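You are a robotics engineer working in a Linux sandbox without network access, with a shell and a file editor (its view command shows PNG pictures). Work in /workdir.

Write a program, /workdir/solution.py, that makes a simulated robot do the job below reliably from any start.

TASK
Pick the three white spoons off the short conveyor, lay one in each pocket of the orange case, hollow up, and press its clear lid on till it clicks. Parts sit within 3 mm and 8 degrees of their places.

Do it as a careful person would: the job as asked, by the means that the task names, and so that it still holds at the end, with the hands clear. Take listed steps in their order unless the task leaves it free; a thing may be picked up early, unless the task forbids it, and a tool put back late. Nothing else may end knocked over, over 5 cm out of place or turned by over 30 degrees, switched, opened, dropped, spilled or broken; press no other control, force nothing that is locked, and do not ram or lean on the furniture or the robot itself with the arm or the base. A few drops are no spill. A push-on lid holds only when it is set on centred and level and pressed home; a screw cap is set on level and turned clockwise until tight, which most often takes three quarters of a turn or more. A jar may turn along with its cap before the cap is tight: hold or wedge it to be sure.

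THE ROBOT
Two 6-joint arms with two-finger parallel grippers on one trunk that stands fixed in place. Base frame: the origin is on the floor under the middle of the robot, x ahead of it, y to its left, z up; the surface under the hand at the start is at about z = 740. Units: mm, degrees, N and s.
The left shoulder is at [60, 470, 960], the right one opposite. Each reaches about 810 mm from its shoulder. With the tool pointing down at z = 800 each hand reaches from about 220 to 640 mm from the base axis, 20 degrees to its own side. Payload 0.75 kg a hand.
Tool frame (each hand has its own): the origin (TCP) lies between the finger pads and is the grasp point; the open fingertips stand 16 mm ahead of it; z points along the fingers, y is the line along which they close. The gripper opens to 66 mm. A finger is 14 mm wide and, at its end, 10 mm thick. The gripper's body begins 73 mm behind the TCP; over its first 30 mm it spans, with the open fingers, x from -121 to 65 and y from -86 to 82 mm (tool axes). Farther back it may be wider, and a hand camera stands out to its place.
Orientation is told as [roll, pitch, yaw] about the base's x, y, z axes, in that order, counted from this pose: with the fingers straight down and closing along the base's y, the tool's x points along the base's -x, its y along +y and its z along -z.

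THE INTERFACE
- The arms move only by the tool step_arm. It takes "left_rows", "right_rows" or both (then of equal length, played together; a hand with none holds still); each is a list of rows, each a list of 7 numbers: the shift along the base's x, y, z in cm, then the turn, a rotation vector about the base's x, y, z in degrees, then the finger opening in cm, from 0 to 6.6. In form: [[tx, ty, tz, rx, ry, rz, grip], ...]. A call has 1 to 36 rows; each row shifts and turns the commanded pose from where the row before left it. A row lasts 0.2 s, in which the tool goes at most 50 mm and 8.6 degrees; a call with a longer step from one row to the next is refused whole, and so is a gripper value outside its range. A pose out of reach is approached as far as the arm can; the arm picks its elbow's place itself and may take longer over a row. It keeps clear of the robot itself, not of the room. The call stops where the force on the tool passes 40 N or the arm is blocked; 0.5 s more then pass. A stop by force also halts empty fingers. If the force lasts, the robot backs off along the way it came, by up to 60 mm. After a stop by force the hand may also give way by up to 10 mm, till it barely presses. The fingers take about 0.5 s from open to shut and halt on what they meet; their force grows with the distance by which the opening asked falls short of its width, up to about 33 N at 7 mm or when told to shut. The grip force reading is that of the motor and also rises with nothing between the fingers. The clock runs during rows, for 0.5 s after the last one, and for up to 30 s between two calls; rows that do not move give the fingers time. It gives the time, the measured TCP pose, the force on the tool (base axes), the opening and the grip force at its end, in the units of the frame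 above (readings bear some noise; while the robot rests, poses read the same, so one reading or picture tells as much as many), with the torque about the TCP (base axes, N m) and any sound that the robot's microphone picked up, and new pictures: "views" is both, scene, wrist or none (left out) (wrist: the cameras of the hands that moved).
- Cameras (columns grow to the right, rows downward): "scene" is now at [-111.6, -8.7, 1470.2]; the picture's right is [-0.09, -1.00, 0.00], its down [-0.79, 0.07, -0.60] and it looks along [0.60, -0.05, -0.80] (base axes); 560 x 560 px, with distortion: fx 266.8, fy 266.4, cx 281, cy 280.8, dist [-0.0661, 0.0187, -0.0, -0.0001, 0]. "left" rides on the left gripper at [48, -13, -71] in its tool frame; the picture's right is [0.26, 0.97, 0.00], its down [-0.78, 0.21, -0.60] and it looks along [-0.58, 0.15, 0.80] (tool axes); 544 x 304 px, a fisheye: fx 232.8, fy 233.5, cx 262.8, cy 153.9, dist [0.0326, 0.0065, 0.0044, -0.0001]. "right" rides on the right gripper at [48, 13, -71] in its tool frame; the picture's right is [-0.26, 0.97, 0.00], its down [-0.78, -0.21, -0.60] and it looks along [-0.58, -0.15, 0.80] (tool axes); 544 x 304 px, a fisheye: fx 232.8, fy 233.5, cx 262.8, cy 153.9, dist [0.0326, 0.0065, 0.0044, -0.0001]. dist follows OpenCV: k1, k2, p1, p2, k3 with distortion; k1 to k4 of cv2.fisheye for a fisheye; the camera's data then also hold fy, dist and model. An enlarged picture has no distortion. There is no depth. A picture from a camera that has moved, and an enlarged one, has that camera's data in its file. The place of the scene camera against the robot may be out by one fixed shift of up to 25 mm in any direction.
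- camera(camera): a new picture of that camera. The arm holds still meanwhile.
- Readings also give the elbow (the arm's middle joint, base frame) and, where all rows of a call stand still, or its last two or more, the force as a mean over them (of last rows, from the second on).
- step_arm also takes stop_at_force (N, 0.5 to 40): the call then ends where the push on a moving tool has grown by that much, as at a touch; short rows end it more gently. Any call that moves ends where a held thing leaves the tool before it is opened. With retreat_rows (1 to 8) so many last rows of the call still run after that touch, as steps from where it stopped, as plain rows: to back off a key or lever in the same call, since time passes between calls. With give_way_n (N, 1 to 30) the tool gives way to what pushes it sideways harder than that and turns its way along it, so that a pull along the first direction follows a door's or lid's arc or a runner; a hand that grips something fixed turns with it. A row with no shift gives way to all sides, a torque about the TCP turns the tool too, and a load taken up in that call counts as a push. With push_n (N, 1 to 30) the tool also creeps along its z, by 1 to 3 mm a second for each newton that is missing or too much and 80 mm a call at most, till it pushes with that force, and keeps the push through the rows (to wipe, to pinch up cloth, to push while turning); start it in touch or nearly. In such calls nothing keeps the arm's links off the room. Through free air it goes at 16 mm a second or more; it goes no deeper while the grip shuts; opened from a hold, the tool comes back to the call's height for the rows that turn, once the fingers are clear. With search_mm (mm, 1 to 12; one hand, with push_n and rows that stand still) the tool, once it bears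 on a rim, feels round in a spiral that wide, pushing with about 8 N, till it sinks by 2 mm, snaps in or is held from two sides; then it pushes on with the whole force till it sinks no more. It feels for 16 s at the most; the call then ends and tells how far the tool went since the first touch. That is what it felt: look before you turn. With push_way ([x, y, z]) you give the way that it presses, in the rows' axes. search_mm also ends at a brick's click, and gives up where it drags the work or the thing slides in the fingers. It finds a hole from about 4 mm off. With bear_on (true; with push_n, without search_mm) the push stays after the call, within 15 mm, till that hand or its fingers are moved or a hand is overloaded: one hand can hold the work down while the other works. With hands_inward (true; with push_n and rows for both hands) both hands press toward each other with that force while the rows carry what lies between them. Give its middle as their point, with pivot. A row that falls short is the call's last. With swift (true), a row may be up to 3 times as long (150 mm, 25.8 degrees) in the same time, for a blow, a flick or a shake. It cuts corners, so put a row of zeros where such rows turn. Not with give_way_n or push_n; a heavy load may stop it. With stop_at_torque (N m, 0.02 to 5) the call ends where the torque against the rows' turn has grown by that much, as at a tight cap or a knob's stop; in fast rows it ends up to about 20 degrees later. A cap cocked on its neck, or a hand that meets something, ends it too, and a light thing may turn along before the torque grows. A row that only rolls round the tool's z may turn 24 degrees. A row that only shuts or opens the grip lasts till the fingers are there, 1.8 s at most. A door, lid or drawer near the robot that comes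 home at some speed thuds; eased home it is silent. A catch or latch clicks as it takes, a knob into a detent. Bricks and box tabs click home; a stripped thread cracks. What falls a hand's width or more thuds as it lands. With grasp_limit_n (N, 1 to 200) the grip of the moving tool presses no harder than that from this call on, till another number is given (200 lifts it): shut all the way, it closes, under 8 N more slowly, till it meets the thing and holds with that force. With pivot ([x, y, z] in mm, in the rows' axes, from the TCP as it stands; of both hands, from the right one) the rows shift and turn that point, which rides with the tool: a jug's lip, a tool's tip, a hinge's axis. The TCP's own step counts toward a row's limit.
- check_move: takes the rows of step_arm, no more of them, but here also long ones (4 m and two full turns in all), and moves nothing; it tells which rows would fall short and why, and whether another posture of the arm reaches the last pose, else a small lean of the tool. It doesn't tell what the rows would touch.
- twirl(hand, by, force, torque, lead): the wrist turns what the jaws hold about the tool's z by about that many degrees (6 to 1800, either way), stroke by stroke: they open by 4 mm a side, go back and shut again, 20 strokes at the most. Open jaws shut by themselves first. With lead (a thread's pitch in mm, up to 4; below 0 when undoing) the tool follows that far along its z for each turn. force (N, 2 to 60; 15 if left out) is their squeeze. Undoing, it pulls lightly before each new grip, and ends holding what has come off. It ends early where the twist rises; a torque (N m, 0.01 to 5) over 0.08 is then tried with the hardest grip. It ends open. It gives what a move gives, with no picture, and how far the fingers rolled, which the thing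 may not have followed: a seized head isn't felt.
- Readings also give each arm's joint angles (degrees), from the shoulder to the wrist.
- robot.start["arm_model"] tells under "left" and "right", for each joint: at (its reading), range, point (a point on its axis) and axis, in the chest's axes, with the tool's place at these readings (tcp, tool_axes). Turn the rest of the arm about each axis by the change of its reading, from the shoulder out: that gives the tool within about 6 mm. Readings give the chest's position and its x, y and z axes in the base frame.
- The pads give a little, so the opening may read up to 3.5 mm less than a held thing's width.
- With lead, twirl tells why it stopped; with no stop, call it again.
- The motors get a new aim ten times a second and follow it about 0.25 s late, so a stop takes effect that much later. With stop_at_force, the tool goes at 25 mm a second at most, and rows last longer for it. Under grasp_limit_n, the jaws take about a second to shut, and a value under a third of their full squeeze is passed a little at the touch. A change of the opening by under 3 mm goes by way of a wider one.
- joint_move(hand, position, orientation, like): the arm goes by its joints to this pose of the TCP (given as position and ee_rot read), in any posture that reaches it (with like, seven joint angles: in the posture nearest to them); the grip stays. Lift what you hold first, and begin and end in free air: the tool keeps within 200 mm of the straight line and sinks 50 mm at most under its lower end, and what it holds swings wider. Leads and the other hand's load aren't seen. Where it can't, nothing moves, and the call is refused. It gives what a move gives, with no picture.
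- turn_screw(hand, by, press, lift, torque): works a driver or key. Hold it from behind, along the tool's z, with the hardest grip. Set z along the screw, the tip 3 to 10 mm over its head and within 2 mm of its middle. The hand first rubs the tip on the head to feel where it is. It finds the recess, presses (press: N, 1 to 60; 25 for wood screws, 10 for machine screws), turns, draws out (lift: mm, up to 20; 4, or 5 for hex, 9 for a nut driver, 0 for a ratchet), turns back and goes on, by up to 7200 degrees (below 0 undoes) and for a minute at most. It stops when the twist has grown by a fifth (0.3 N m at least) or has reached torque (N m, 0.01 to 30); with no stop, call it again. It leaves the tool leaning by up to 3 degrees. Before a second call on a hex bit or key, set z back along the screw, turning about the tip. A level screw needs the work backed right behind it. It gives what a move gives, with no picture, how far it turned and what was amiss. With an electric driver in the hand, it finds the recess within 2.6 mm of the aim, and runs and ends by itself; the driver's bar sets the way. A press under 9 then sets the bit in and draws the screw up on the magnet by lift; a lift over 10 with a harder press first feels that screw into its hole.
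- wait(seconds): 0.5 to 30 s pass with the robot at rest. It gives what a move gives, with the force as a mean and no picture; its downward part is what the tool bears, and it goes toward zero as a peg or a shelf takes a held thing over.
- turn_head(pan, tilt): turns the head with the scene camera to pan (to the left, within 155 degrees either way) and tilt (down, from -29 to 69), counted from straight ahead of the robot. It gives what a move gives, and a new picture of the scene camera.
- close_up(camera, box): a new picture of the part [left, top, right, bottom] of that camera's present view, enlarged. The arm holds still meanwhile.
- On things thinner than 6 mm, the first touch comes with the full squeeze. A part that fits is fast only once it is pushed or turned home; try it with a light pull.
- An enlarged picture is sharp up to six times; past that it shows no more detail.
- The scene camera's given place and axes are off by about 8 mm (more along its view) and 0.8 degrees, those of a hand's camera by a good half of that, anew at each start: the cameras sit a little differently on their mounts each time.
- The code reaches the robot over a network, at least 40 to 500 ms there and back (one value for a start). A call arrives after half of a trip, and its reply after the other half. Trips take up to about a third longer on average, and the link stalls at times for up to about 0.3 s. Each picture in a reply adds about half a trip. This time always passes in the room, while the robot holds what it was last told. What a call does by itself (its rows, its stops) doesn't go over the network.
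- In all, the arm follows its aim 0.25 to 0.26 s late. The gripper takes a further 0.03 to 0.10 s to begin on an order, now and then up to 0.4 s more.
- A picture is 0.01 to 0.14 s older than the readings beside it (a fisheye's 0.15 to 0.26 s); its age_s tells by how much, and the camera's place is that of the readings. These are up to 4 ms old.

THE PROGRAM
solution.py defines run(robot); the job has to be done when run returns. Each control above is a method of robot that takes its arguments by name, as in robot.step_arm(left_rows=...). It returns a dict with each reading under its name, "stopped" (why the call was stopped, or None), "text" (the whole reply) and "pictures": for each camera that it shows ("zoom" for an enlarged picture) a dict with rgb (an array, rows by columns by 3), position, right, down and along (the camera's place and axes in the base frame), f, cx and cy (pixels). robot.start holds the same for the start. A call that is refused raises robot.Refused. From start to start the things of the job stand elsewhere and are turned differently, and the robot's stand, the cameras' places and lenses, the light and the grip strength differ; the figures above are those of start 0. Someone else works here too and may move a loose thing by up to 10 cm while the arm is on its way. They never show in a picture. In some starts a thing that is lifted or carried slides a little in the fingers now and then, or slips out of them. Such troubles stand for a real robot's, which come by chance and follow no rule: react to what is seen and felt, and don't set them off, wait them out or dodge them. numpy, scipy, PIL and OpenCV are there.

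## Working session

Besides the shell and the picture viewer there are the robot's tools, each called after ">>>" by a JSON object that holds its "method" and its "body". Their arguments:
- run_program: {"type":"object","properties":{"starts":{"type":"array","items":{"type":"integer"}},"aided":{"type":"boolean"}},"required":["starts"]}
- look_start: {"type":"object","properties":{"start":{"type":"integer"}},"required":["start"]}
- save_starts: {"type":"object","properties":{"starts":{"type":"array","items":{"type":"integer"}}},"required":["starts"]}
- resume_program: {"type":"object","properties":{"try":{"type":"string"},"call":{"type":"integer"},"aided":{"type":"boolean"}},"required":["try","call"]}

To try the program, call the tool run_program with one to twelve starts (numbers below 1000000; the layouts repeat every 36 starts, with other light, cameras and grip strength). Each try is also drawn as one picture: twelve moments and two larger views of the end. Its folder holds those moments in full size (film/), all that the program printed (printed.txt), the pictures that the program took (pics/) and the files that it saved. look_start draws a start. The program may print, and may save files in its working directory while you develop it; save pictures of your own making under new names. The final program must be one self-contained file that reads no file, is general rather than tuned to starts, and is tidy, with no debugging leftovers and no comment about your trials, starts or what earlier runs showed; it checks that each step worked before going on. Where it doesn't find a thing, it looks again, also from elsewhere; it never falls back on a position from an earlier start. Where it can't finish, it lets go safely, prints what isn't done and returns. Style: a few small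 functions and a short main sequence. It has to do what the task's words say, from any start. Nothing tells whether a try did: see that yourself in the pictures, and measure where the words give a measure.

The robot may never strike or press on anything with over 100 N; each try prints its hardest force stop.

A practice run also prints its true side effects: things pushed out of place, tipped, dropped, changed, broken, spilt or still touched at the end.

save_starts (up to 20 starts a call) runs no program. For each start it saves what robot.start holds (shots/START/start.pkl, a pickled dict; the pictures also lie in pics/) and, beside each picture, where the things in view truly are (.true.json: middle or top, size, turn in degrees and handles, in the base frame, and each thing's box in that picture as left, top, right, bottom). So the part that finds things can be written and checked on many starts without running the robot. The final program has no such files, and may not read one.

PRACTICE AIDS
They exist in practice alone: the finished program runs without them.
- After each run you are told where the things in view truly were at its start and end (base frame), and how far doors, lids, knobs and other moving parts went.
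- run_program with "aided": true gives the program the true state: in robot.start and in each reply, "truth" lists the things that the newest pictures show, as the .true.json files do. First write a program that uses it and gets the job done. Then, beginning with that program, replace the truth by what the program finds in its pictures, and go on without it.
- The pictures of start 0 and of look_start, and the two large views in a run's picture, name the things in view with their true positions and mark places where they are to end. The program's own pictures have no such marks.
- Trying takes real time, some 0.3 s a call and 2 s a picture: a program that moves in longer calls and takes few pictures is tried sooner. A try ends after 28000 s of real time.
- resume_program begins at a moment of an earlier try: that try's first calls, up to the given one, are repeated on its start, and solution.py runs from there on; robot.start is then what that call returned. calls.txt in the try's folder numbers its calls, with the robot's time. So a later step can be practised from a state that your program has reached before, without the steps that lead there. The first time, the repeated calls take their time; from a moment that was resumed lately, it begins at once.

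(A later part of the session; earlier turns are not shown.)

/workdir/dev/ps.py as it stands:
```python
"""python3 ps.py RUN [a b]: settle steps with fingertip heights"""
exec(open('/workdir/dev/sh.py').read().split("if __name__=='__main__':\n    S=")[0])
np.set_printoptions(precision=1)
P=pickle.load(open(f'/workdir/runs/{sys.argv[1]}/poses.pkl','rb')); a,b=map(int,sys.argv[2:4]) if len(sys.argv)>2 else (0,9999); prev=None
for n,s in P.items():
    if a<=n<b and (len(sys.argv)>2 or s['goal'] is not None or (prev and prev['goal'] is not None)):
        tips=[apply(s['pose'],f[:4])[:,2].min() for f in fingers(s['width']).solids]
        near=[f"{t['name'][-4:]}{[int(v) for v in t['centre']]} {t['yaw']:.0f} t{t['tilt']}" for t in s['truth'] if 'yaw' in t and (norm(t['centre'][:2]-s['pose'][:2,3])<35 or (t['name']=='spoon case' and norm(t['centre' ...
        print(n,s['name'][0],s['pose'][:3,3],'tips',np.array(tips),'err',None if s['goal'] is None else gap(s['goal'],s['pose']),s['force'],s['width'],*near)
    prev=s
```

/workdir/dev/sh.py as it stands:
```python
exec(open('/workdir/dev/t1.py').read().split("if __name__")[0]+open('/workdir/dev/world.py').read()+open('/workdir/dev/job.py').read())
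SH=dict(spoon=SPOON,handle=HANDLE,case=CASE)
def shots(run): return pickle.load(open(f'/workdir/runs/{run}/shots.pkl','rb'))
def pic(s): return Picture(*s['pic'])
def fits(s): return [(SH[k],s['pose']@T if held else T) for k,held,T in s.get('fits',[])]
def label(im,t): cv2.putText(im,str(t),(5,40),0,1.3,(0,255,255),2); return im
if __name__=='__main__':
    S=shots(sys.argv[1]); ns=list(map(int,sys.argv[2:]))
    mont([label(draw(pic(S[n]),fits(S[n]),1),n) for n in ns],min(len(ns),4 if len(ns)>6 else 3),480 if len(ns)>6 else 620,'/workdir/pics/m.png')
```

View /workdir/pics/m.png

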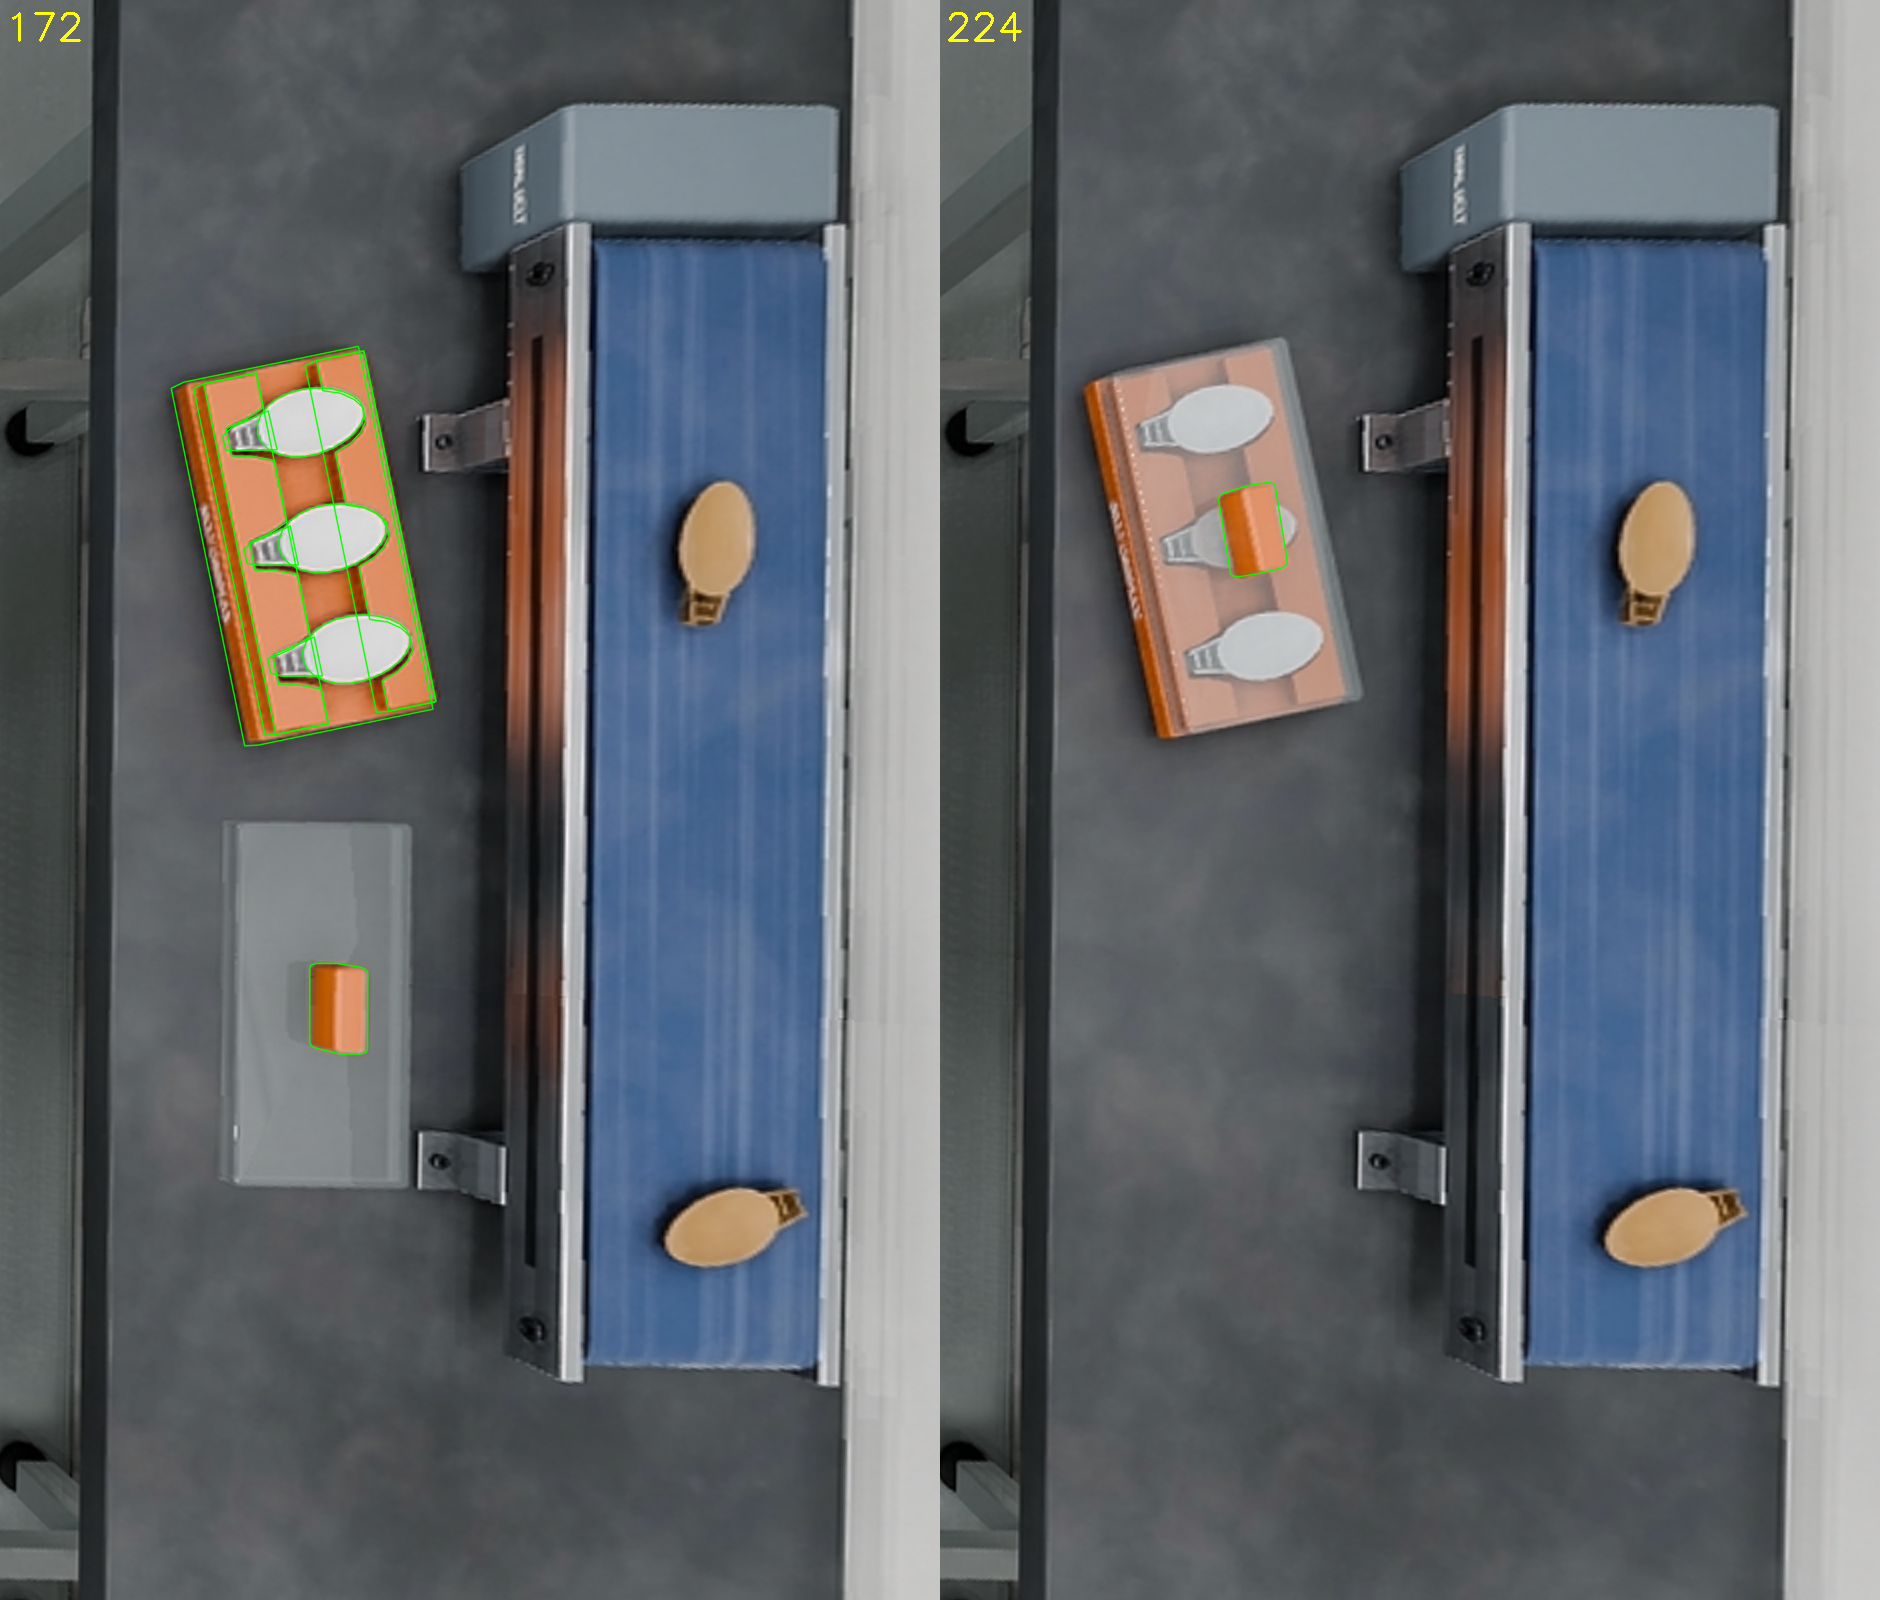

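```bash
cd /workdir && export OMP_NUM_THREADS=1; python3 dev/ps.py 022_start38 213 224;  python3 dev/ps.py 022_start39 183 194
```

```text
213 l [400.5 136.4 795.8] tips [779.1 778.2] err [ 1.  -0.4  1.  -0.2 -0.2  0.1] [1.5, 0.2, 2.3] 15.2 case[394, 134, 750] -78 t0 poon[393, 134, 758] 13 t0  lid[401, 131, 779] -78 t3
214 l [391.5 142.2 793.5] tips [776.9 776. ] err None [6.8, -5.2, -4.9] 15.2 case[392, 136, 750] -78 t0 poon[391, 137, 758] 13 t0  lid[392, 136, 777] -78 t3
215 l [389.4 143.7 794.2] tips [777.6 776.7] err None [6.5, -4.7, -5.1] 15.2 case[389, 138, 750] -78 t0 poon[389, 139, 758] 13 t0  lid[390, 138, 778] -78 t3
216 l [385.9 145.4 788.8] tips [771.8 771.8] err None [7.3, -2.6, -3.9] 15.2 case[388, 139, 750] -78 t0 poon[387, 140, 758] 13 t0  lid[387, 139, 772] -78 t0
217 l [390.  139.7 787. ] tips [770.1 770.3] err None [-4.9, 7.4, 24.2] 15.4 case[391, 133, 750] -77 t0 poon[390, 134, 758] 13 t0  lid[391, 133, 771] -77 t0
218 l [387.9 141.  787. ] tips [770.1 770.2] err None [2.6, -1.0, 7.6] 15.2 case[389, 135, 751] -78 t0 poon[389, 136, 758] 13 t0  lid[389, 135, 771] -78 t0
219 l [389.3 141.6 787.3] tips [770.1 770.7] err None [1.2, -1.2, 5.8] 39.8 case[381, 133, 750] -77 t0 poon[381, 134, 758] 13 t0  lid[381, 133, 771] -77 t0
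220 l [381.8 146.4 807.5] tips [790.6 790.3] err None [0.8, -0.6, -4.1] 40.3 case[378, 135, 750] -77 t0 poon[378, 136, 758] 13 t0  lid[378, 135, 771] -77 t0
221 l [381.9 145.5 871.4] tips [854.7 854. ] err None [2.0, -0.9, -3.6] 66.2 case[378, 135, 750] -77 t0 poon[378, 136, 758] 13 t0  lid[378, 135, 771] -77 t0
222 l [ 334.7  495.6 1009.1] tips [991.  992.4] err None [5.0, -0.7, 1.9] 66.2
183 l [394.5 159.2 794. ] tips [777.  776.1] err [ 0.6 -0.2 -0.  -0.3  0.   0. ] [5.2, -4.9, -3.6] 15.2 case[387, 161, 750] -92 t0 poon[386, 161, 758] -2 t0  lid[392, 156, 778] 88 t4
184 l [387.2 167.  794.1] tips [777.1 776.2] err None [6.4, -5.5, -3.5] 15.2 case[384, 164, 750] -92 t0 poon[384, 165, 758] -2 t0  lid[384, 164, 778] 88 t4
185 l [386.1 168.2 793.1] tips [776.1 775.3] err None [6.5, -5.8, -3.8] 15.2 case[383, 165, 750] -92 t0 poon[382, 166, 758] -2 t0  lid[383, 165, 777] 88 t4
186 l [382.4 170.5 788.4] tips [771. 771.] err None [6.0, -4.1, -3.2] 15.2 case[381, 167, 750] -92 t0 poon[381, 167, 758] -2 t0  lid[380, 167, 772] 88 t0
187 l [386.5 166.5 786.8] tips [769.1 769.7] err None [-5.3, 5.2, 21.5] 15.0 case[384, 163, 750] -91 t0 poon[384, 163, 758] -2 t0  lid[384, 163, 771] 89 t0
188 l [384.2 167.8 787.1] tips [769.5 769.9] err None [1.3, 0.2, 6.2] 15.3 case[382, 164, 751] -91 t0 poon[382, 165, 758] -2 t0  lid[382, 164, 771] 89 t0
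189 l [384.  168.6 786. ] tips [768.2 769. ] err None [1.5, -0.6, 4.8] 40.1 case[382, 164, 750] -91 t0 poon[382, 165, 758] -2 t0  lid[382, 164, 771] 89 t0
190 l [378.9 171.8 809. ] tips [791.6 791.7] err None [-0.3, 0.8, -4.0] 40.3 case[381, 165, 750] -91 t0 poon[381, 165, 758] -2 t0  lid[381, 165, 771] 89 t0
191 l [378.3 171.6 871. ] tips [853.7 853.5] err None [0.4, -0.5, -4.4] 65.8 case[381, 165, 750] -91 t0 poon[381, 165, 758] -2 t0  lid[381, 165, 771] 89 t0
192 l [ 336.   496.1 1007.8] tips [989.4 991.5] err None [5.8, 1.2, 1.7] 65.8
```

```bash
cd /workdir/dev && wc -l *.py && cat build.sh && cat geo.py see.py
```

```text
   115 arm.py
    34 ba1.py
    25 cal.py
    20 calib_data.py
    28 calib_model.py
    23 casefit.py
    89 common.py
   115 core.py
   115 core_old.py
    66 dbg.py
    23 dyn.py
    30 e1.py
    28 e10.py
    29 e11.py
    39 e12.py
    10 e13.py
     7 e14.py
    21 e2.py
    26 e3.py
    18 e4.py
     9 e5.py
    45 e6.py
    19 e7.py
    26 e8.py
    29 e9.py
    20 env.py
    19 fingfit.py
    11 fingfit2.py
    19 fingfit3.py
    94 geo.py
   236 job.py
    10 lg.py
    18 lidfit.py
    14 mont.py
    11 mv.py
    10 ps.py
    36 reach.py
    33 rp.py
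   213 see.py
     9 sh.py
    38 shapefit.py
    15 spoonfit.py
    15 spy.py
    25 t1.py
    15 t10.py
     8 t11.py
    16 t12.py
    12 t13.py
     7 t14.py
     9 t15.py
    32 t16.py
    22 t17.py
    23 t18.py
    25 t2.py
    26 t3.py
    24 t4.py
     4 t5.py
    15 t6.py
    25 t7.py
    25 t8.py
    37 t9.py
    81 vis.py
   189 world.py
  2430 total
cd /workdir; if [ "$1" = final ]; then cat dev/{geo,see,arm,world,job}.py > solution.py; else cat dev/{geo,see,arm,world,job,dbg}.py > solution.py; fi; python3 -c "import runpy;runpy.run_path('solution.py')"; wc -l solution.py
"""Lay the three white spoons from the conveyor in the orange case and press its lid on.

Lengths are in mm, angles in degrees, poses are 4 x 4 matrices in the base frame. A thing's own frame has its
origin under its middle and x along its length (toward the tip, for a spoon).
"""
from collections import namedtuple
from contextlib import suppress
from itertools import islice, product

import cv2
import numpy as np
from numpy.linalg import inv, norm
from scipy.linalg import eigvalsh
from scipy.ndimage import map_coordinates
from scipy.optimize import least_squares
from scipy.signal import fftconvolve
from scipy.spatial.transform import Rotation

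TABLE, BELT, PLATFORM, TRAVEL = 740, 810, 840, 872
POCKET_FLOOR, INSERT_TOP, LID_SEAT, RAIL_GAP = 14, 21, 15, 10
SHOULDER = np.array([60, 470, 960])
JOINT_LOW = np.array([-165, -90, 30, -150, 15, -165])
JOINT_HIGH = np.array([165, 67, 165, 150, 118, 165])
BACKLASH = np.array([.2, .62, .14, 0, .04, .14])


class Setback(Exception):
    """A step did not work out."""


# ---------------------------------------------------------------- poses

def frame(place=(0, 0, 0), turn=(0, 0, 0)):
    pose = np.eye(4)
    pose[:3, :3] = cv2.Rodrigues(np.radians(np.array(turn, float)))[0]
    pose[:3, 3] = place
    return pose


def turned(x=0, y=0, z=0):
    return frame(turn=(x, y, z))


def raised(pose, height):
    return frame((0, 0, height)) @ pose


def apply(pose, points):
    return np.asarray(points) @ pose[..., :3, :3].swapaxes(-1, -2) + pose[..., None, :3, 3]


def nudge(pose, step):
    """The pose shifted by step[:3] and turned about its own origin by step[3:], in the base's axes."""
    moved = turned(*step[3:]) @ pose
    moved[:3, 3] = pose[:3, 3] + step[:3]
    return moved


def gap(start, end):
    """The nudge that takes one pose to another."""
    turn = Rotation.from_matrix(end[:3, :3] @ start[:3, :3].T).as_rotvec(degrees=True)
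    return np.r_[end[:3, 3] - start[:3, 3], turn]


def yaw_of(pose):
    return np.degrees(np.arctan2(pose[1, 0], pose[0, 0]))


def lying(pose, height):
    return frame((*pose[:2, 3], height), (0, 0, yaw_of(pose)))


def forward(joints, side):
    pan, lift, bend, roll, pitch, spin = joints
    return (frame(SHOULDER * (1, side, 1), (0, 0, -side * pan)) @ turned(y=lift)
            @ frame((60, 0, 300), (0, bend - 90, 0)) @ frame((300, 0, 0), (-side * roll, 0, 0))
            @ turned(y=pitch) @ turned(x=-side * spin) @ frame((199.5, 0, 0), (0, 90, 0)))


def inverse(tool, side):
    """Joint angles for one tool pose or for a stack of them."""
    x, y, z = np.moveaxis(tool[..., :3, 3] - 199.5 * tool[..., :3, 2] - SHOULDER * (1, side, 1), -1, 0)
    upper, slant, span = np.hypot(60, 300), np.arctan2(60, 300), np.sqrt(x * x + y * y + z * z)
    pan = np.arctan2(y, x)
    lift = np.arccos(z / span) - np.arccos(np.clip((60 ** 2 + span ** 2) / (2 * upper * span), -1, 1))
    bend = np.arccos(np.clip((span ** 2 - upper ** 2 - 300 ** 2) / (600 * upper), -1, 1))
    sin, cos = np.sin(lift + bend), np.cos(lift + bend)
    forearm = [(sin * np.cos(pan), sin * np.sin(pan), cos), (-np.sin(pan), np.cos(pan), 0 * pan),
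               (-cos * np.cos(pan), -cos * np.sin(pan), sin)]
    a, b, c = (np.einsum("i...,...ij->j...", np.array(axis), tool[..., :3, :3]) for axis in forearm)
    return np.degrees(np.stack([-side * pan, lift - slant, bend + slant, -side * np.arctan2(b[2], -c[2]),
                                np.arccos(np.clip(a[2], -1, 1)), -side * np.arctan2(a[1], -a[0])], -1))


# ---------------------------------------------------------------- what the things look like

def warmth(rgb):
    return (rgb[..., 0] - rgb[..., 2]) / (rgb[..., 0] + 40)


def largest_patch(mask):
    _, labels = cv2.connectedComponents(np.uint8(mask))
    return labels == 1 + np.bincount(labels.ravel(), minlength=2)[1:].argmax()


def silhouette(rgb):
    """1 on all that stands before the pale wall."""
    grey = cv2.GaussianBlur(rgb.mean(2), (0, 0), 1)
    return np.float32(~largest_patch(grey > .8 * np.percentile(grey, 70)))


def box(half_length, half_width, low, high, y=0):
    return np.array(list(product((-half_length, half_length), (y - half_width, y + half_width), (low, high))))


def rounded_box(half_length, half_width, low, high, radius):
    core = box(half_length - radius, half_width - radius, low + radius, high - radius)
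    ways = np.array([way for way in product((-1, 0, 1), repeat=3) if any(way)])
    return (core[:, None] + radius * ways / norm(ways, axis=1)[:, None]).reshape(-1, 3)


def insert_face(notch, edge):
    """Top outline of one of the case's two blocks, each with three half pockets."""
    notch, mouth = [(-x, y) for x, y in notch] + notch[::-1], notch[0][1]
    corners = [(-92, edge), (-92, mouth), *((x + k, y) for k in (-60, 0, 60) for x, y in notch), (92, mouth), (92, edge)]
    return np.c_[corners, np.full(len(corners), INSERT_TOP)]


def spoon_solids():
    t = np.radians(np.arange(0, 360, 15))
    rim = np.c_[6.3 + 27.7 * np.cos(t), 17 * np.sin(t) * (1 - .1 * np.cos(t)), 8 + 0 * t]
    stub = np.array([(-14, 10.2, 8), (-34, 6.1, 8), (-34, 3.8, 0), (-14, 6.6, 1)])
    return [np.r_[rim, rim * (1, .97, .9)], np.r_[stub, stub * (1, -1, 1)]]


def fingers(width, length=47):
    tip = np.array([(7.9, 0, 17.3), (-2.1, 0, 17.3), (7.9, 1.7, 17.3), (-2.1, 1.7, 17.3)])
    root = np.array([(17.1, 4.6, -30), (-19.2, 4.6, -30), (17.1, 22.9, -30), (-19.2, 16.8, -30)])
    finger = np.r_[tip, tip + (root - tip) * length / 47.3] + (0, width / 2, 0)
    return Shape([finger, finger * (1, -1, 1)], silhouette)


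# Convex solids give the silhouette, tint is high on the thing, faces are outlined by shadow inside it.
Shape = namedtuple("Shape", "solids tint faces", defaults=[()])
SPOON = Shape(spoon_solids(), lambda rgb: np.sqrt(rgb.min(2) / 255))
HANDLE = Shape([rounded_box(22, 8, 12, 34, 2.8)], lambda rgb: np.clip(2 * warmth(rgb), 0, 1))
LID = Shape([box(95.5, 45.5, 0, 14)], None)
CASE = Shape([box(96.3, 46.3, 2.5, 13), box(92, 12.4, 13, 21, 29.6), box(92, 13.75, 13, 21, -28.25)],
             lambda rgb: np.clip((warmth(rgb) - .04) / .235, 0, 1),
             [insert_face([(16.2, 17.2), (13.05, 26), (8.6, 32), (3.9, 35.5)], 42),
              insert_face([(13.9, -14.5), (9.55, -25), (7.25, -35.4)], -42)])
POCKETS = np.array([frame((x, 0, POCKET_FLOOR), (0, 0, 90)) for x in (-60, 0, 60)])
SEATS = np.array([frame((0, 0, LID_SEAT), (0, 0, yaw)) for yaw in (0, 180)])


# ---------------------------------------------------------------- finding them in pictures

class Picture(namedtuple("Picture", "rgb clear pose focal centre")):
    """A pinhole picture; clear is 1 where nothing stands in the way."""

    def pixels(self, points):
        seen = apply(inv(self.pose), points)
        return self.centre + self.focal * seen[:, :2] / np.maximum(seen[:, 2:], 1)

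    def point(self, pixel, height):
        way = np.insert(pixel - self.centre, 2, self.focal, -1) @ self.pose[:3, :3].T
        return self.pose[:3, 3] + way * (height - self.pose[2, 3]) / way[..., 2:]

    def outline(self, solid, pose):
        return solid[cv2.convexHull(self.pixels(apply(pose, solid)).astype(np.float32), returnPoints=False)[:, 0]]

    def mask(self, shape, pose):
        mask = np.zeros(self.clear.shape, np.float32)
        for solid in shape.solids:
            corners = np.clip(self.pixels(apply(pose, self.outline(solid, pose))), -2e4, 2e4)
            cv2.fillConvexPoly(mask, np.round(corners * 16).astype(np.int32), 1, shift=4)
        return mask

    def without(self, shape, pose, margin=4):
        hidden = cv2.dilate(self.mask(shape, pose), np.ones((2 * margin + 1,) * 2))
        return self._replace(clear=self.clear * (1 - hidden))

    def overhead(self, middle, reach, cell):
        """The view turned straight down, at `cell` mm a pixel in the level of `middle`."""
        size = 2 * (np.ones(2) * reach / cell).astype(int) + 1
        top = Picture(None, None, frame(self.pose[:3, 3], (180, 0, 0)), (self.pose[2, 3] - middle[2]) / cell, 0)
        top = top._replace(centre=size // 2 - top.pixels([middle])[0])
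        source, target = (np.c_[p.focal * np.eye(3, 2), (*p.centre, 1)] @ p.pose[:3, :3].T for p in (self, top))
        layers = cv2.GaussianBlur(np.dstack([self.rgb, self.clear]), (0, 0), max(.4 * self.focal / top.focal, .3))
        layers = cv2.warpPerspective(layers, target @ inv(source), tuple(size))
        return top._replace(rgb=layers[..., :3], clear=np.float32(layers[..., 3] > .99))


def camera_pose(data):
    axes = np.array([data["right"], data["down"], data["along"]]).T
    return frame(data["position"], Rotation.from_matrix(axes).as_rotvec(degrees=True))


def white_balance(rgb):
    """Channel gains that make the room, which is mostly grey and white, neutral."""
    lit = rgb[(rgb.min(2) > 60) & (rgb.max(2) < 245)].astype(np.float32)
    return 1 / np.median(lit / lit.mean(1, keepdims=True), axis=0)


def close_up(robot, camera, middle, half, gains):
    size = np.array(robot.start["pictures"][camera]["rgb"].shape[1::-1])
    half = min(half, size.min() / 2 - 1)
    middle = np.clip(middle, half, size - half)
    data = robot.close_up(camera=camera, box=[int(v) for v in (*middle - half, *middle + half)])["pictures"]["zoom"]
    rgb = np.float32(data["rgb"] * gains)
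    return Picture(rgb, np.ones_like(rgb[..., 0]), camera_pose(data), data["f"], np.array([data["cx"], data["cy"]]))


def sample(image, pixels, order=1, outside=np.nan):
    return map_coordinates(image, [pixels[..., 1], pixels[..., 0]], order=order, cval=outside)


def edge_points(picture, polygon, pose):
    """Points along a closed polygon and their outward normals in the picture."""
    corners = picture.pixels(apply(pose, polygon))
    sides = np.roll(corners, -1, 0) - corners
    lengths = norm(sides, axis=1)
    side = np.searchsorted(np.cumsum(lengths), along := np.arange(.01, lengths.sum(), max(5, lengths.sum() / 400)))
    rest = ((np.cumsum(lengths)[side] - along) / lengths[side])[:, None]
    normals = sides[side, ::-1] * (1, -1) / lengths[side, None]
    winding = np.sign(np.sum(corners[:, 0] * sides[:, 1] - corners[:, 1] * sides[:, 0]))
    return polygon[side] * rest + np.roll(polygon, -1, 0)[side] * (1 - rest), normals * winding


def nearest_fall(image, pixels, normals, reach):
    """How far along each normal the image falls most steeply, and how steeply."""
    steps = np.arange(-reach - 1, reach + 1.01, .5)
    values = sample(image, pixels[:, None] + steps[None, :, None] * normals[:, None])
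    falls = np.nan_to_num(values[:, :-2] - values[:, 2:])
    best = 1 + np.argmax(falls[:, 1:-1] * (1 - .3 * (steps[2:-2] / reach) ** 2), 1)
    before, peak, after = (falls[np.arange(len(best)), best + k] for k in (-1, 0, 1))
    return steps[best + 1] + np.clip((after - before) / np.maximum(2 * peak - before - after, 1e-6), -1, 1) / 4, peak


def visible_edges(picture, shape, pose, images, reach):
    """The shape's edge points in plain view, their normals, the pixels that match them and the match's strength."""
    mask, found = picture.mask(shape, pose), []
    polygons = [(picture.outline(solid, pose), 0) for solid in shape.solids] + [(face, 1) for face in shape.faces]
    for polygon, inner in polygons:
        points, normals = edge_points(picture, polygon, pose)
        pixels = picture.pixels(apply(pose, points))
        keep = (sample(mask, pixels + 2 * normals, 0, -1) == inner) & (sample(picture.clear, pixels, 0, 0) > 0)
        points, normals, pixels = points[keep], normals[keep], pixels[keep]
        shifts, falls = nearest_fall(images[inner], pixels, normals, reach)
        found.append((points, normals, pixels + shifts[:, None] * normals, np.clip((falls - .006) / .02, 0, 1)))
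    return map(np.concatenate, zip(*found))


def fit(picture, shape, guess, doubt, reaches=(12, 8, 5, 3, 3)):
    """The pose near `guess` that puts the shape's edges on the picture's, and how well: the share of the edges
    that agree, among those of the direction where it is least."""
    images = [cv2.GaussianBlur(image, (0, 0), 1) for image in (shape.tint(picture.rgb), picture.rgb[..., 2] / 255)]
    pose, prior = guess, np.diag(4 / np.square(doubt))
    for reach in reaches:
        points, normals, targets, strength = visible_edges(picture, shape, pose, images, reach)
        if len(points) < 15:
            return guess, 0

        def misses(trial):
            return ((targets - picture.pixels(apply(trial, points))) * normals).sum(1)

        for narrowing in (2, 3, 4, 5):
            miss = misses(pose)
            slopes = np.array([miss - misses(nudge(pose, step)) for step in np.eye(6) / 100]) * 100
            weighted = slopes * strength / (1 + (miss * narrowing / reach) ** 2) ** 2
            pose = nudge(pose, np.linalg.solve(weighted @ slopes.T + prior, weighted @ miss + prior @ gap(pose, guess)))
    agreeing = normals.T * strength * (abs(miss) < 1.3)
    return pose, eigvalsh(agreeing @ normals, normals.T @ normals + 2 * np.eye(2))[0]


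def matches(picture, shape, middle, reach, yaws):
    """Level poses round `middle` where the shape stands out from what is around it, the best first."""
    radius = norm(np.concatenate(shape.solids), axis=1).max() + 14
    cell = radius / 32
    top = picture.overhead(middle, np.add(reach, radius), cell)
    patch = picture.overhead(middle, radius, cell)
    tint = shape.tint(top.rgb)
    layers, scores = np.float32([top.clear, top.clear * tint, top.clear * tint ** 2]), []
    for yaw in yaws:
        inside = patch.mask(shape, frame(middle, (0, 0, yaw)))
        around = cv2.dilate(inside, np.ones((7, 7))) - inside
        kernels = np.array([part[::-1, ::-1] / part.sum() for part in (inside, around)])
        share, *sums = fftconvolve(layers[:, None], kernels[None], "valid", axes=(2, 3))
        mean, square = sums / np.maximum(share, .01)
        contrast = mean[0] - mean[1]
        noise = np.maximum(square - mean ** 2, 0).sum(0) * 2 + .01
        scores.append(contrast / np.sqrt(contrast ** 2 + noise) * np.clip(share.min(0) / .6, 0, 1))
    best, which = np.max(scores, 0), np.argmax(scores, 0)
    while best.max() > .35:
        row, column = np.unravel_index(best.argmax(), best.shape)
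        yield frame(top.point(np.add((column, row), len(inside) // 2), middle[2]), (0, 0, yaws[which[row, column]]))
        cv2.circle(best, (int(column), int(row)), 14, 0, -1)


def locate(picture, shape, middle, reach, doubt, yaws, flips=(0,)):
    """The pose of the one such thing within reach of `middle`, or None."""
    guesses = islice(matches(picture, shape, middle, reach, yaws), 2)
    fits = [fit(picture, shape, guess @ turned(z=flip), doubt) for guess in guesses for flip in flips]
    pose, score = max(fits, key=lambda result: result[1], default=(None, 0))
    return pose if score > (.45 if shape is SPOON else .53) else None
```

```bash
cd /workdir/dev && cat arm.py world.py
```

```text
# ---------------------------------------------------------------- the arms

def hovering(tool, height=TRAVEL):
    lifted = tool.copy()
    lifted[..., 2, 3] = np.maximum(tool[..., 2, 3], height)
    return lifted


def overlook(tool, height=TRAVEL):
    """The tool drawn back along its fingers to the height, where its camera sees what they point at."""
    backed = tool.copy()
    backed[..., :3, 3] += tool[..., :3, 2] * np.maximum(height - tool[..., 2:3, 3], 0) / tool[..., 2:3, 2]
    return backed


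class Arm:
    """One arm. Poses are where the tool truly is: the readings corrected by the joints' offsets."""

    def __init__(self, robot, name):
        self.robot, self.name, self.side = robot, name, 1 if name == "left" else -1
        self.offsets, self.slack, self.opening = np.zeros(6), np.zeros(6), 66
        self.load = self.taken_from = None
        self.read(robot.start)
        self.given_mount = self.mount = inv(self.reading) @ camera_pose(robot.start["pictures"][name])
        self.gains = np.ones(3)
        self.home = frame((330, 500 * self.side, 1000), (0, 180, 0))

    def read(self, reply):
        self.reply, self.width = reply, reply[self.name + "_gripper_width"]
        self.joints = np.delete(reply[self.name + "_joint angles"], 2)
        turn = Rotation.from_euler("xyz", reply[self.name + "_ee_rot"], degrees=True).as_rotvec(degrees=True)
        self.reading = frame(reply[self.name + "_position"], turn) @ turned(y=180)

    def correction(self, joints, offsets):
        return forward(joints + offsets, self.side) @ inv(forward(joints, self.side))

    @property
    def pose(self):
        return self.correction(self.joints, self.offsets) @ self.reading

    def play(self, steps, **options):
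        rows = [[*map(float, step / np.array([10, 10, 10, 1, 1, 1])), self.opening / 10] for step in steps]
        for first in range(0, len(rows), 36):
            self.read(self.robot.step_arm(**{self.name + "_rows": rows[first:first + 36]}, **options))
            if self.reply["stopped"]:
                self.slack = np.zeros(6)
                raise Setback(self.reply["stopped"])

    def follow(self, poses):
        """Go through the poses, the first being the present one, and take up the joints' backlash on the way."""
        path = inverse(np.array(poses), self.side) - self.offsets
        aim, steps = forward(path[0] + self.slack, self.side), []
        for before, joints in zip(path, path[1:]):
            self.slack = np.where(abs(joints - before) > .03, np.sign(joints - before) * BACKLASH, self.slack)
            step = gap(aim, aim := forward(joints + self.slack, self.side))
            parts = int(max(norm(step[:3]) / 32, norm(step[3:]) / 7.5)) + 1
            steps += [step / parts] * parts
        self.play(steps + [np.zeros(6)])

    def move(self, goal, stride=12):
        """A straight move."""
        start = self.pose
        way = gap(start, goal)
        count = int(max(norm(way[:3]) / stride, norm(way[3:]) / 4)) + 1
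        self.follow([nudge(start, way * part) for part in np.linspace(0, 1, count + 1)])

    def settle(self, goal, within=(.8, .8, 1, .7, .7, .6), tries=8):
        """Move to the goal and correct until the readings agree with it."""
        for _ in range(tries):
            way = gap(self.pose, goal)
            if (abs(way) < within).all():
                return
            self.move(nudge(self.pose, way * np.where(abs(way) < 3, .85, 1)))

    def travel(self, goal, height=TRAVEL):
        """Rise clear of everything on the table, then swing over to the goal by the joints."""
        if self.pose[2, 3] < height - 12:
            self.move(hovering(self.pose, height))
        start, end = inverse(self.pose, self.side), inverse(goal, self.side)
        count = int(abs(end - start).max() / 6) + 2
        poses = np.array([forward(joints, self.side) for joints in np.linspace(start, end, count)])
        poses[:, 2, 3] = np.linspace(poses[0, 2, 3], poses[-1, 2, 3], count)
        self.follow(poses)

    def park(self):
        self.opening = 66
        if norm(gap(self.pose, self.home)) > 40:
            self.travel(self.home)

    def grip(self, opening, **options):
        self.opening = opening
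        self.play(np.zeros((2, 6)), **options)

    def look(self):
        picture = close_up(self.robot, self.name, np.array([263, 152]), 150, self.gains)
        self.reading = picture.pose @ inv(self.given_mount)
        return picture._replace(pose=self.pose @ self.mount).without(fingers(self.width, 72), self.pose, 5)

    def measure_camera(self):
        """Find the hand camera's colour cast and its place on the hand, from the fingers held before the wall."""
        self.opening = 66
        for yaw in (-30, -10, -45):
            self.travel(frame((380, 330 * self.side, 1050), (0, 0, yaw * self.side)) @ turned(y=132))
            picture = self.look()
            gains = white_balance(picture.rgb)
            picture = picture._replace(rgb=picture.rgb * gains, clear=np.ones_like(picture.clear), pose=self.mount)
            fits = [fit(picture, fingers(self.width), frame(self.mount[:3, 2] * shift), (6, 6, 6, .6, .6, .6),
                        (24, 16, 10, 6, 3, 3)) for shift in (-12, 0, 12)]
            seen, score = max(fits, key=lambda result: result[1])
            if score > .5:
                self.mount, self.gains = inv(seen) @ self.mount, self.gains * gains
                return
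        raise Setback(f"the {self.name} camera does not show its fingers")


# ---------------------------------------------------------------- the workplace

LEVEL, FLAT = (8, 8, 1, .5, .5, 15), (8, 8, 4, .05, .05, 15)
LOOSE, ROUGH = (8, 8, 4, 1.5, 1.5, 15), (20, 20, 20, 1, 1, 15)
HAND = np.array([(x, y * s, z) for s in (-1, 1) for x, y, z in (
    (68, 25, -60), (65, 50, -75), (30, 86, -73), (-30, 86, -73), (-75, 50, -78), (-121, 45, -88), (-121, 45, -150))])
HALF_TURN, FULL_TURN = range(0, 180, 10), range(0, 360, 10)


def is_white(picture, spoon):
    bowl = picture.mask(Shape(SPOON.solids[:1], None), spoon) * picture.clear > 0
    return bowl.any() and np.median(warmth(picture.rgb[bowl])) < .15


class Workplace:
    """Where the conveyor, the case, the lid and the loose white spoons were last seen, and what is done."""

    def __init__(self, robot):
        self.robot, self.arms = robot, [Arm(robot, "left"), Arm(robot, "right")]
        self.head = robot.turn_head(pan=0, tilt=50)["pictures"]["scene"]
        self.gains, self.head_fix = white_balance(self.head["rgb"]), np.eye(4)
        self.belt = self.conveyor = self.bare_belt = self.case = self.lid = None
        self.spoons, self.filled, self.closed, self.calibrated = [], set(), False, False

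    def overview(self):
        """The table from above, joined from two close-ups taken with the arms out of the way."""
        for arm in self.arms:
            arm.park()
        head = Picture(None, None, camera_pose(self.head), self.head["f"], np.array([self.head["cx"], self.head["cy"]]))
        halves = []
        for y in (-250, 250):
            corners = head.pixels(apply(frame((430, y, TABLE)), box(215, 280, 0, 60)))
            picture = close_up(self.robot, "scene", corners.mean(0), np.ptp(corners, axis=0).max() / 2, self.gains)
            halves.append(picture._replace(pose=self.head_fix @ picture.pose).overhead((480, 0, 780), (310, 600), 1))
        right, left = halves
        top = right._replace(rgb=np.where(left.clear[..., None] > 0, left.rgb, right.rgb),
                             clear=np.maximum(left.clear, right.clear))
        self.find_belt(top)
        return top

    def find_belt(self, top):
        blue = np.uint8((warmth(top.rgb[..., ::-1]) > .17) & (top.clear > 0))
        pixels = np.argwhere(largest_patch(cv2.morphologyEx(blue, cv2.MORPH_OPEN, np.ones((7, 7)))))[:, ::-1]
        if len(pixels) < 15000:
            raise Setback("the conveyor is not to be seen")
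        self.bare_belt = top.point(pixels, BELT)
        low, high = np.percentile(self.bare_belt, (1, 99), axis=0)
        self.belt = frame(((low + high) / 2)) @ frame((0, 0, TABLE - BELT))
        self.conveyor = Shape([box(67, (high[1] - low[1]) / 2 + 55, 0, BELT - TABLE + 8, 25)], None)

    def overhang(self, pose):
        """How far the case or the lid reaches under the conveyor's near rail."""
        return apply(pose, CASE.solids[0])[:, 0].max() - apply(self.belt, self.conveyor.solids[0])[:, 0].min()

    def relief(self, with_lid=True):
        """A function that gives the height of the furniture and the things under any points."""
        def cells(points):
            return np.clip((points[..., :2] + (0, 800)) / 2, 0, (499, 799)).astype(np.int32)

        table, feet, wall = box(235, 600, -1, 0, -150), box(100, 300, 0, 3), box(200, 900, 0, 2000) + (385, 0, 0)
        solids = [apply(self.belt, solid) for solid in (table, feet, self.conveyor.solids[0], wall)]
        solids.append(box(192, 800, 0, PLATFORM))
        things = [(CASE, self.case), (LID, self.lid if with_lid else None), *((SPOON, pose) for pose in self.spoons)]
        solids += [apply(pose, solid) for shape, pose in things if pose is not None for solid in shape.solids]
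        heights = np.zeros((800, 500), np.float32)
        for solid in sorted(solids, key=lambda solid: solid[:, 2].max()):
            cv2.fillConvexPoly(heights, cv2.convexHull(cells(solid)), float(solid[:, 2].max()))
        heights[tuple(cells(self.bare_belt).T[::-1])] = BELT
        return lambda points: heights[tuple(np.moveaxis(cells(points), -1, 0)[::-1])]

    def find_case(self, picture, doubt=LEVEL):
        beside = picture.without(self.conveyor, self.belt, 0)
        return locate(beside, CASE, (380, 0, TABLE), (170, 470), doubt, HALF_TURN, (0, 180))

    def find_lid(self, picture):
        beside = picture.without(self.conveyor, self.belt)
        lid = locate(beside, HANDLE, (380, 0, TABLE), (170, 500), LEVEL, HALF_TURN)
        if lid is not None and self.case is not None and (abs((inv(self.case) @ lid)[:2, 3]) < (110, 70)).all():
            return locate(beside, HANDLE, lying(lid, TABLE + LID_SEAT)[:3, 3], 30, LEVEL, HALF_TURN)
        return lid

    def find_spoons(self, picture):
        """Add the white spoons that lie on the belt, the table, the case or the lid, but not in a filled pocket."""
        ground = self.relief()
        for guess in islice(matches(picture, SPOON, (self.belt[0, 3] - 60, 0, 780), (230, 520), FULL_TURN), 30):
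            known = self.spoons + [self.case @ POCKETS[k] for k in self.filled]
            pixel = picture.pixels(apply(guess, [(0, 0, 8)]))[0]
            places = [picture.point(pixel, height + 8) - (0, 0, 8) for height in (BELT, TABLE + POCKET_FLOOR, TABLE)]
            places = [frame(place, (0, 0, yaw_of(guess))) for place in places if place[2] - 2 < ground(place) < PLATFORM]
            if len(known) < 3 and places and is_white(picture, places[0]):
                starts = places[0], places[0] @ frame((10, 0, 0), (0, 0, 180))
                pose, score = max((fit(picture, SPOON, start, LEVEL, (6, 4, 3, 2)) for start in starts), key=lambda r: r[1])
                if score > .48 and all(norm(gap(pose, other)[:3]) > 20 for other in known):
                    self.spoons.append(pose)

    def survey(self):
        top = self.overview()
        self.spoons, self.case = [], self.find_case(top)
        self.lid = self.find_lid(top)
        if self.lid is not None:
            top = top.without(HANDLE, self.lid)
        if self.case is not None and not self.closed:
            self.filled = {k for k in self.filled if is_white(top, self.case @ POCKETS[k])}
            self.find_spoons(top)

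    def lacks_something(self):
        return self.case is None or (self.lid is None if len(self.filled) == 3 else not self.spoons)

    def search(self):
        """Look over the table with the hand cameras for what the head camera has missed."""
        for arm in self.arms:
            for y in (330, 110):
                arm.travel(viewpoints(arm, (self.belt[0, 3] - 40, y * arm.side, 780), self.relief(), 1)[0])
                picture = arm.look()
                self.case = self.find_case(picture, LOOSE) if self.case is None else self.case
                self.lid = self.find_lid(picture) if self.lid is None else self.lid
                if self.case is not None:
                    self.find_spoons(picture)
            arm.park()


def strain(arm, tools, ground, height=TRAVEL):
    """How awkward each tool pose and the way to it are: infinite if out of reach or too near something."""
    joints = inverse(np.stack([tools, hovering(tools, height), overlook(tools, height)]), arm.side) - arm.offsets
    room = np.minimum(joints - JOINT_LOW, JOINT_HIGH - joints).min((0, -1))
    cost = np.full(room.shape, np.inf)
    body = apply(tools[room > 0], HAND)
    clearance = (body[..., 2] - ground(body)).min(-1)
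    cost[room > 0] = np.where(clearance > 7, 2 * np.exp(-room[room > 0] / 4) + 3 * np.exp(-abs(clearance) / 10), np.inf)
    return cost


def viewpoints(arm, target, ground, count):
    """Tool poses, near the target and well apart, from which the hand camera looks at it."""
    angles = product(range(0, 360, 20), range(180, 105, -10), range(0, 360, 20))
    bearings = np.array([frame(target, (0, 0, a)) @ turned(y=b) @ turned(z=c) for a, b, c in angles])
    for distance in range(220, 800, 40):
        tools = bearings @ frame((0, .15 * distance, -distance)) @ inv(arm.mount)
        tools = tools[(tools[:, 2, 3] > TRAVEL) & (tools[:, 2, 2] < -.75)]
        tools = tools[strain(arm, tools, ground) < .5]
        if len(tools) > 3 * count:
            wrists, chosen = inverse(tools, arm.side)[:, 3:], [np.argmin(tools[:, 2, 2])]
            while len(chosen) < count:
                chosen.append(norm(wrists[:, None] - wrists[chosen], axis=2).min(1).argmax())
            return tools[sorted(chosen, key=lambda k: wrists[k, 2])]
    raise Setback(f"the {arm.name} camera cannot be brought to bear")


def case_views(place, arm, case):
    """Joint readings, the case as seen from each by the uncorrected arm, and how far off it was."""
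    views = []
    for tool in viewpoints(arm, case[:3, 3], place.relief(), 5):
        arm.travel(tool)
        picture = arm.look()
        seen = locate(picture, CASE, case[:3, 3], 80, (20, 20, 15, 4, 4, 8), yaw_of(case) + np.arange(-10, 11, 5))
        if seen is not None:
            views.append((arm, arm.joints, seen, norm(gap(seen, picture.pose)[:3])))
    arm.park()
    if len(views) < 3:
        raise Setback(f"the {arm.name} camera does not show the case")
    return views


def calibrate(place):
    """Find both arms' joint offsets and the head camera's true place from views of the case."""
    for arm in place.arms:
        if arm.mount is arm.given_mount:
            arm.measure_camera()
            arm.park()
    before = place.find_case(place.overview(), ROUGH)
    if before is None:
        raise Setback("the case is not to be seen")
    views = [view for arm in place.arms for view in case_views(place, arm, before)]

    def misses(unknown):
        case, offsets = frame((*unknown[:2], TABLE), (0, 0, unknown[2])), dict(zip(place.arms, unknown[3:].reshape(2, 6)))
        gaps = [gap(case, arm.correction(joints, offsets[arm]) @ seen) / (1, 1, 1, .4, .4, .4) * 210 / distance
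                for arm, joints, seen, distance in views]
        return np.r_[np.ravel(gaps), unknown[3:] / np.tile((2, .4, .4, 3, 3, 3), 2)]

    solved = least_squares(misses, np.r_[before[:2, 3], yaw_of(before), np.zeros(12)], loss="soft_l1")
    after = place.find_case(place.overview(), ROUGH)
    if after is None or norm(gap(before, after)) > 12 or np.percentile(abs(solved.fun), 92) > 3:
        raise Setback("the views of the case do not agree")
    for arm, offsets in zip(place.arms, solved.x[3:].reshape(2, 6)):
        arm.offsets = offsets
    place.head_fix, place.calibrated = frame((*solved.x[:2], TABLE), (0, 0, solved.x[2])) @ inv(after), True
```

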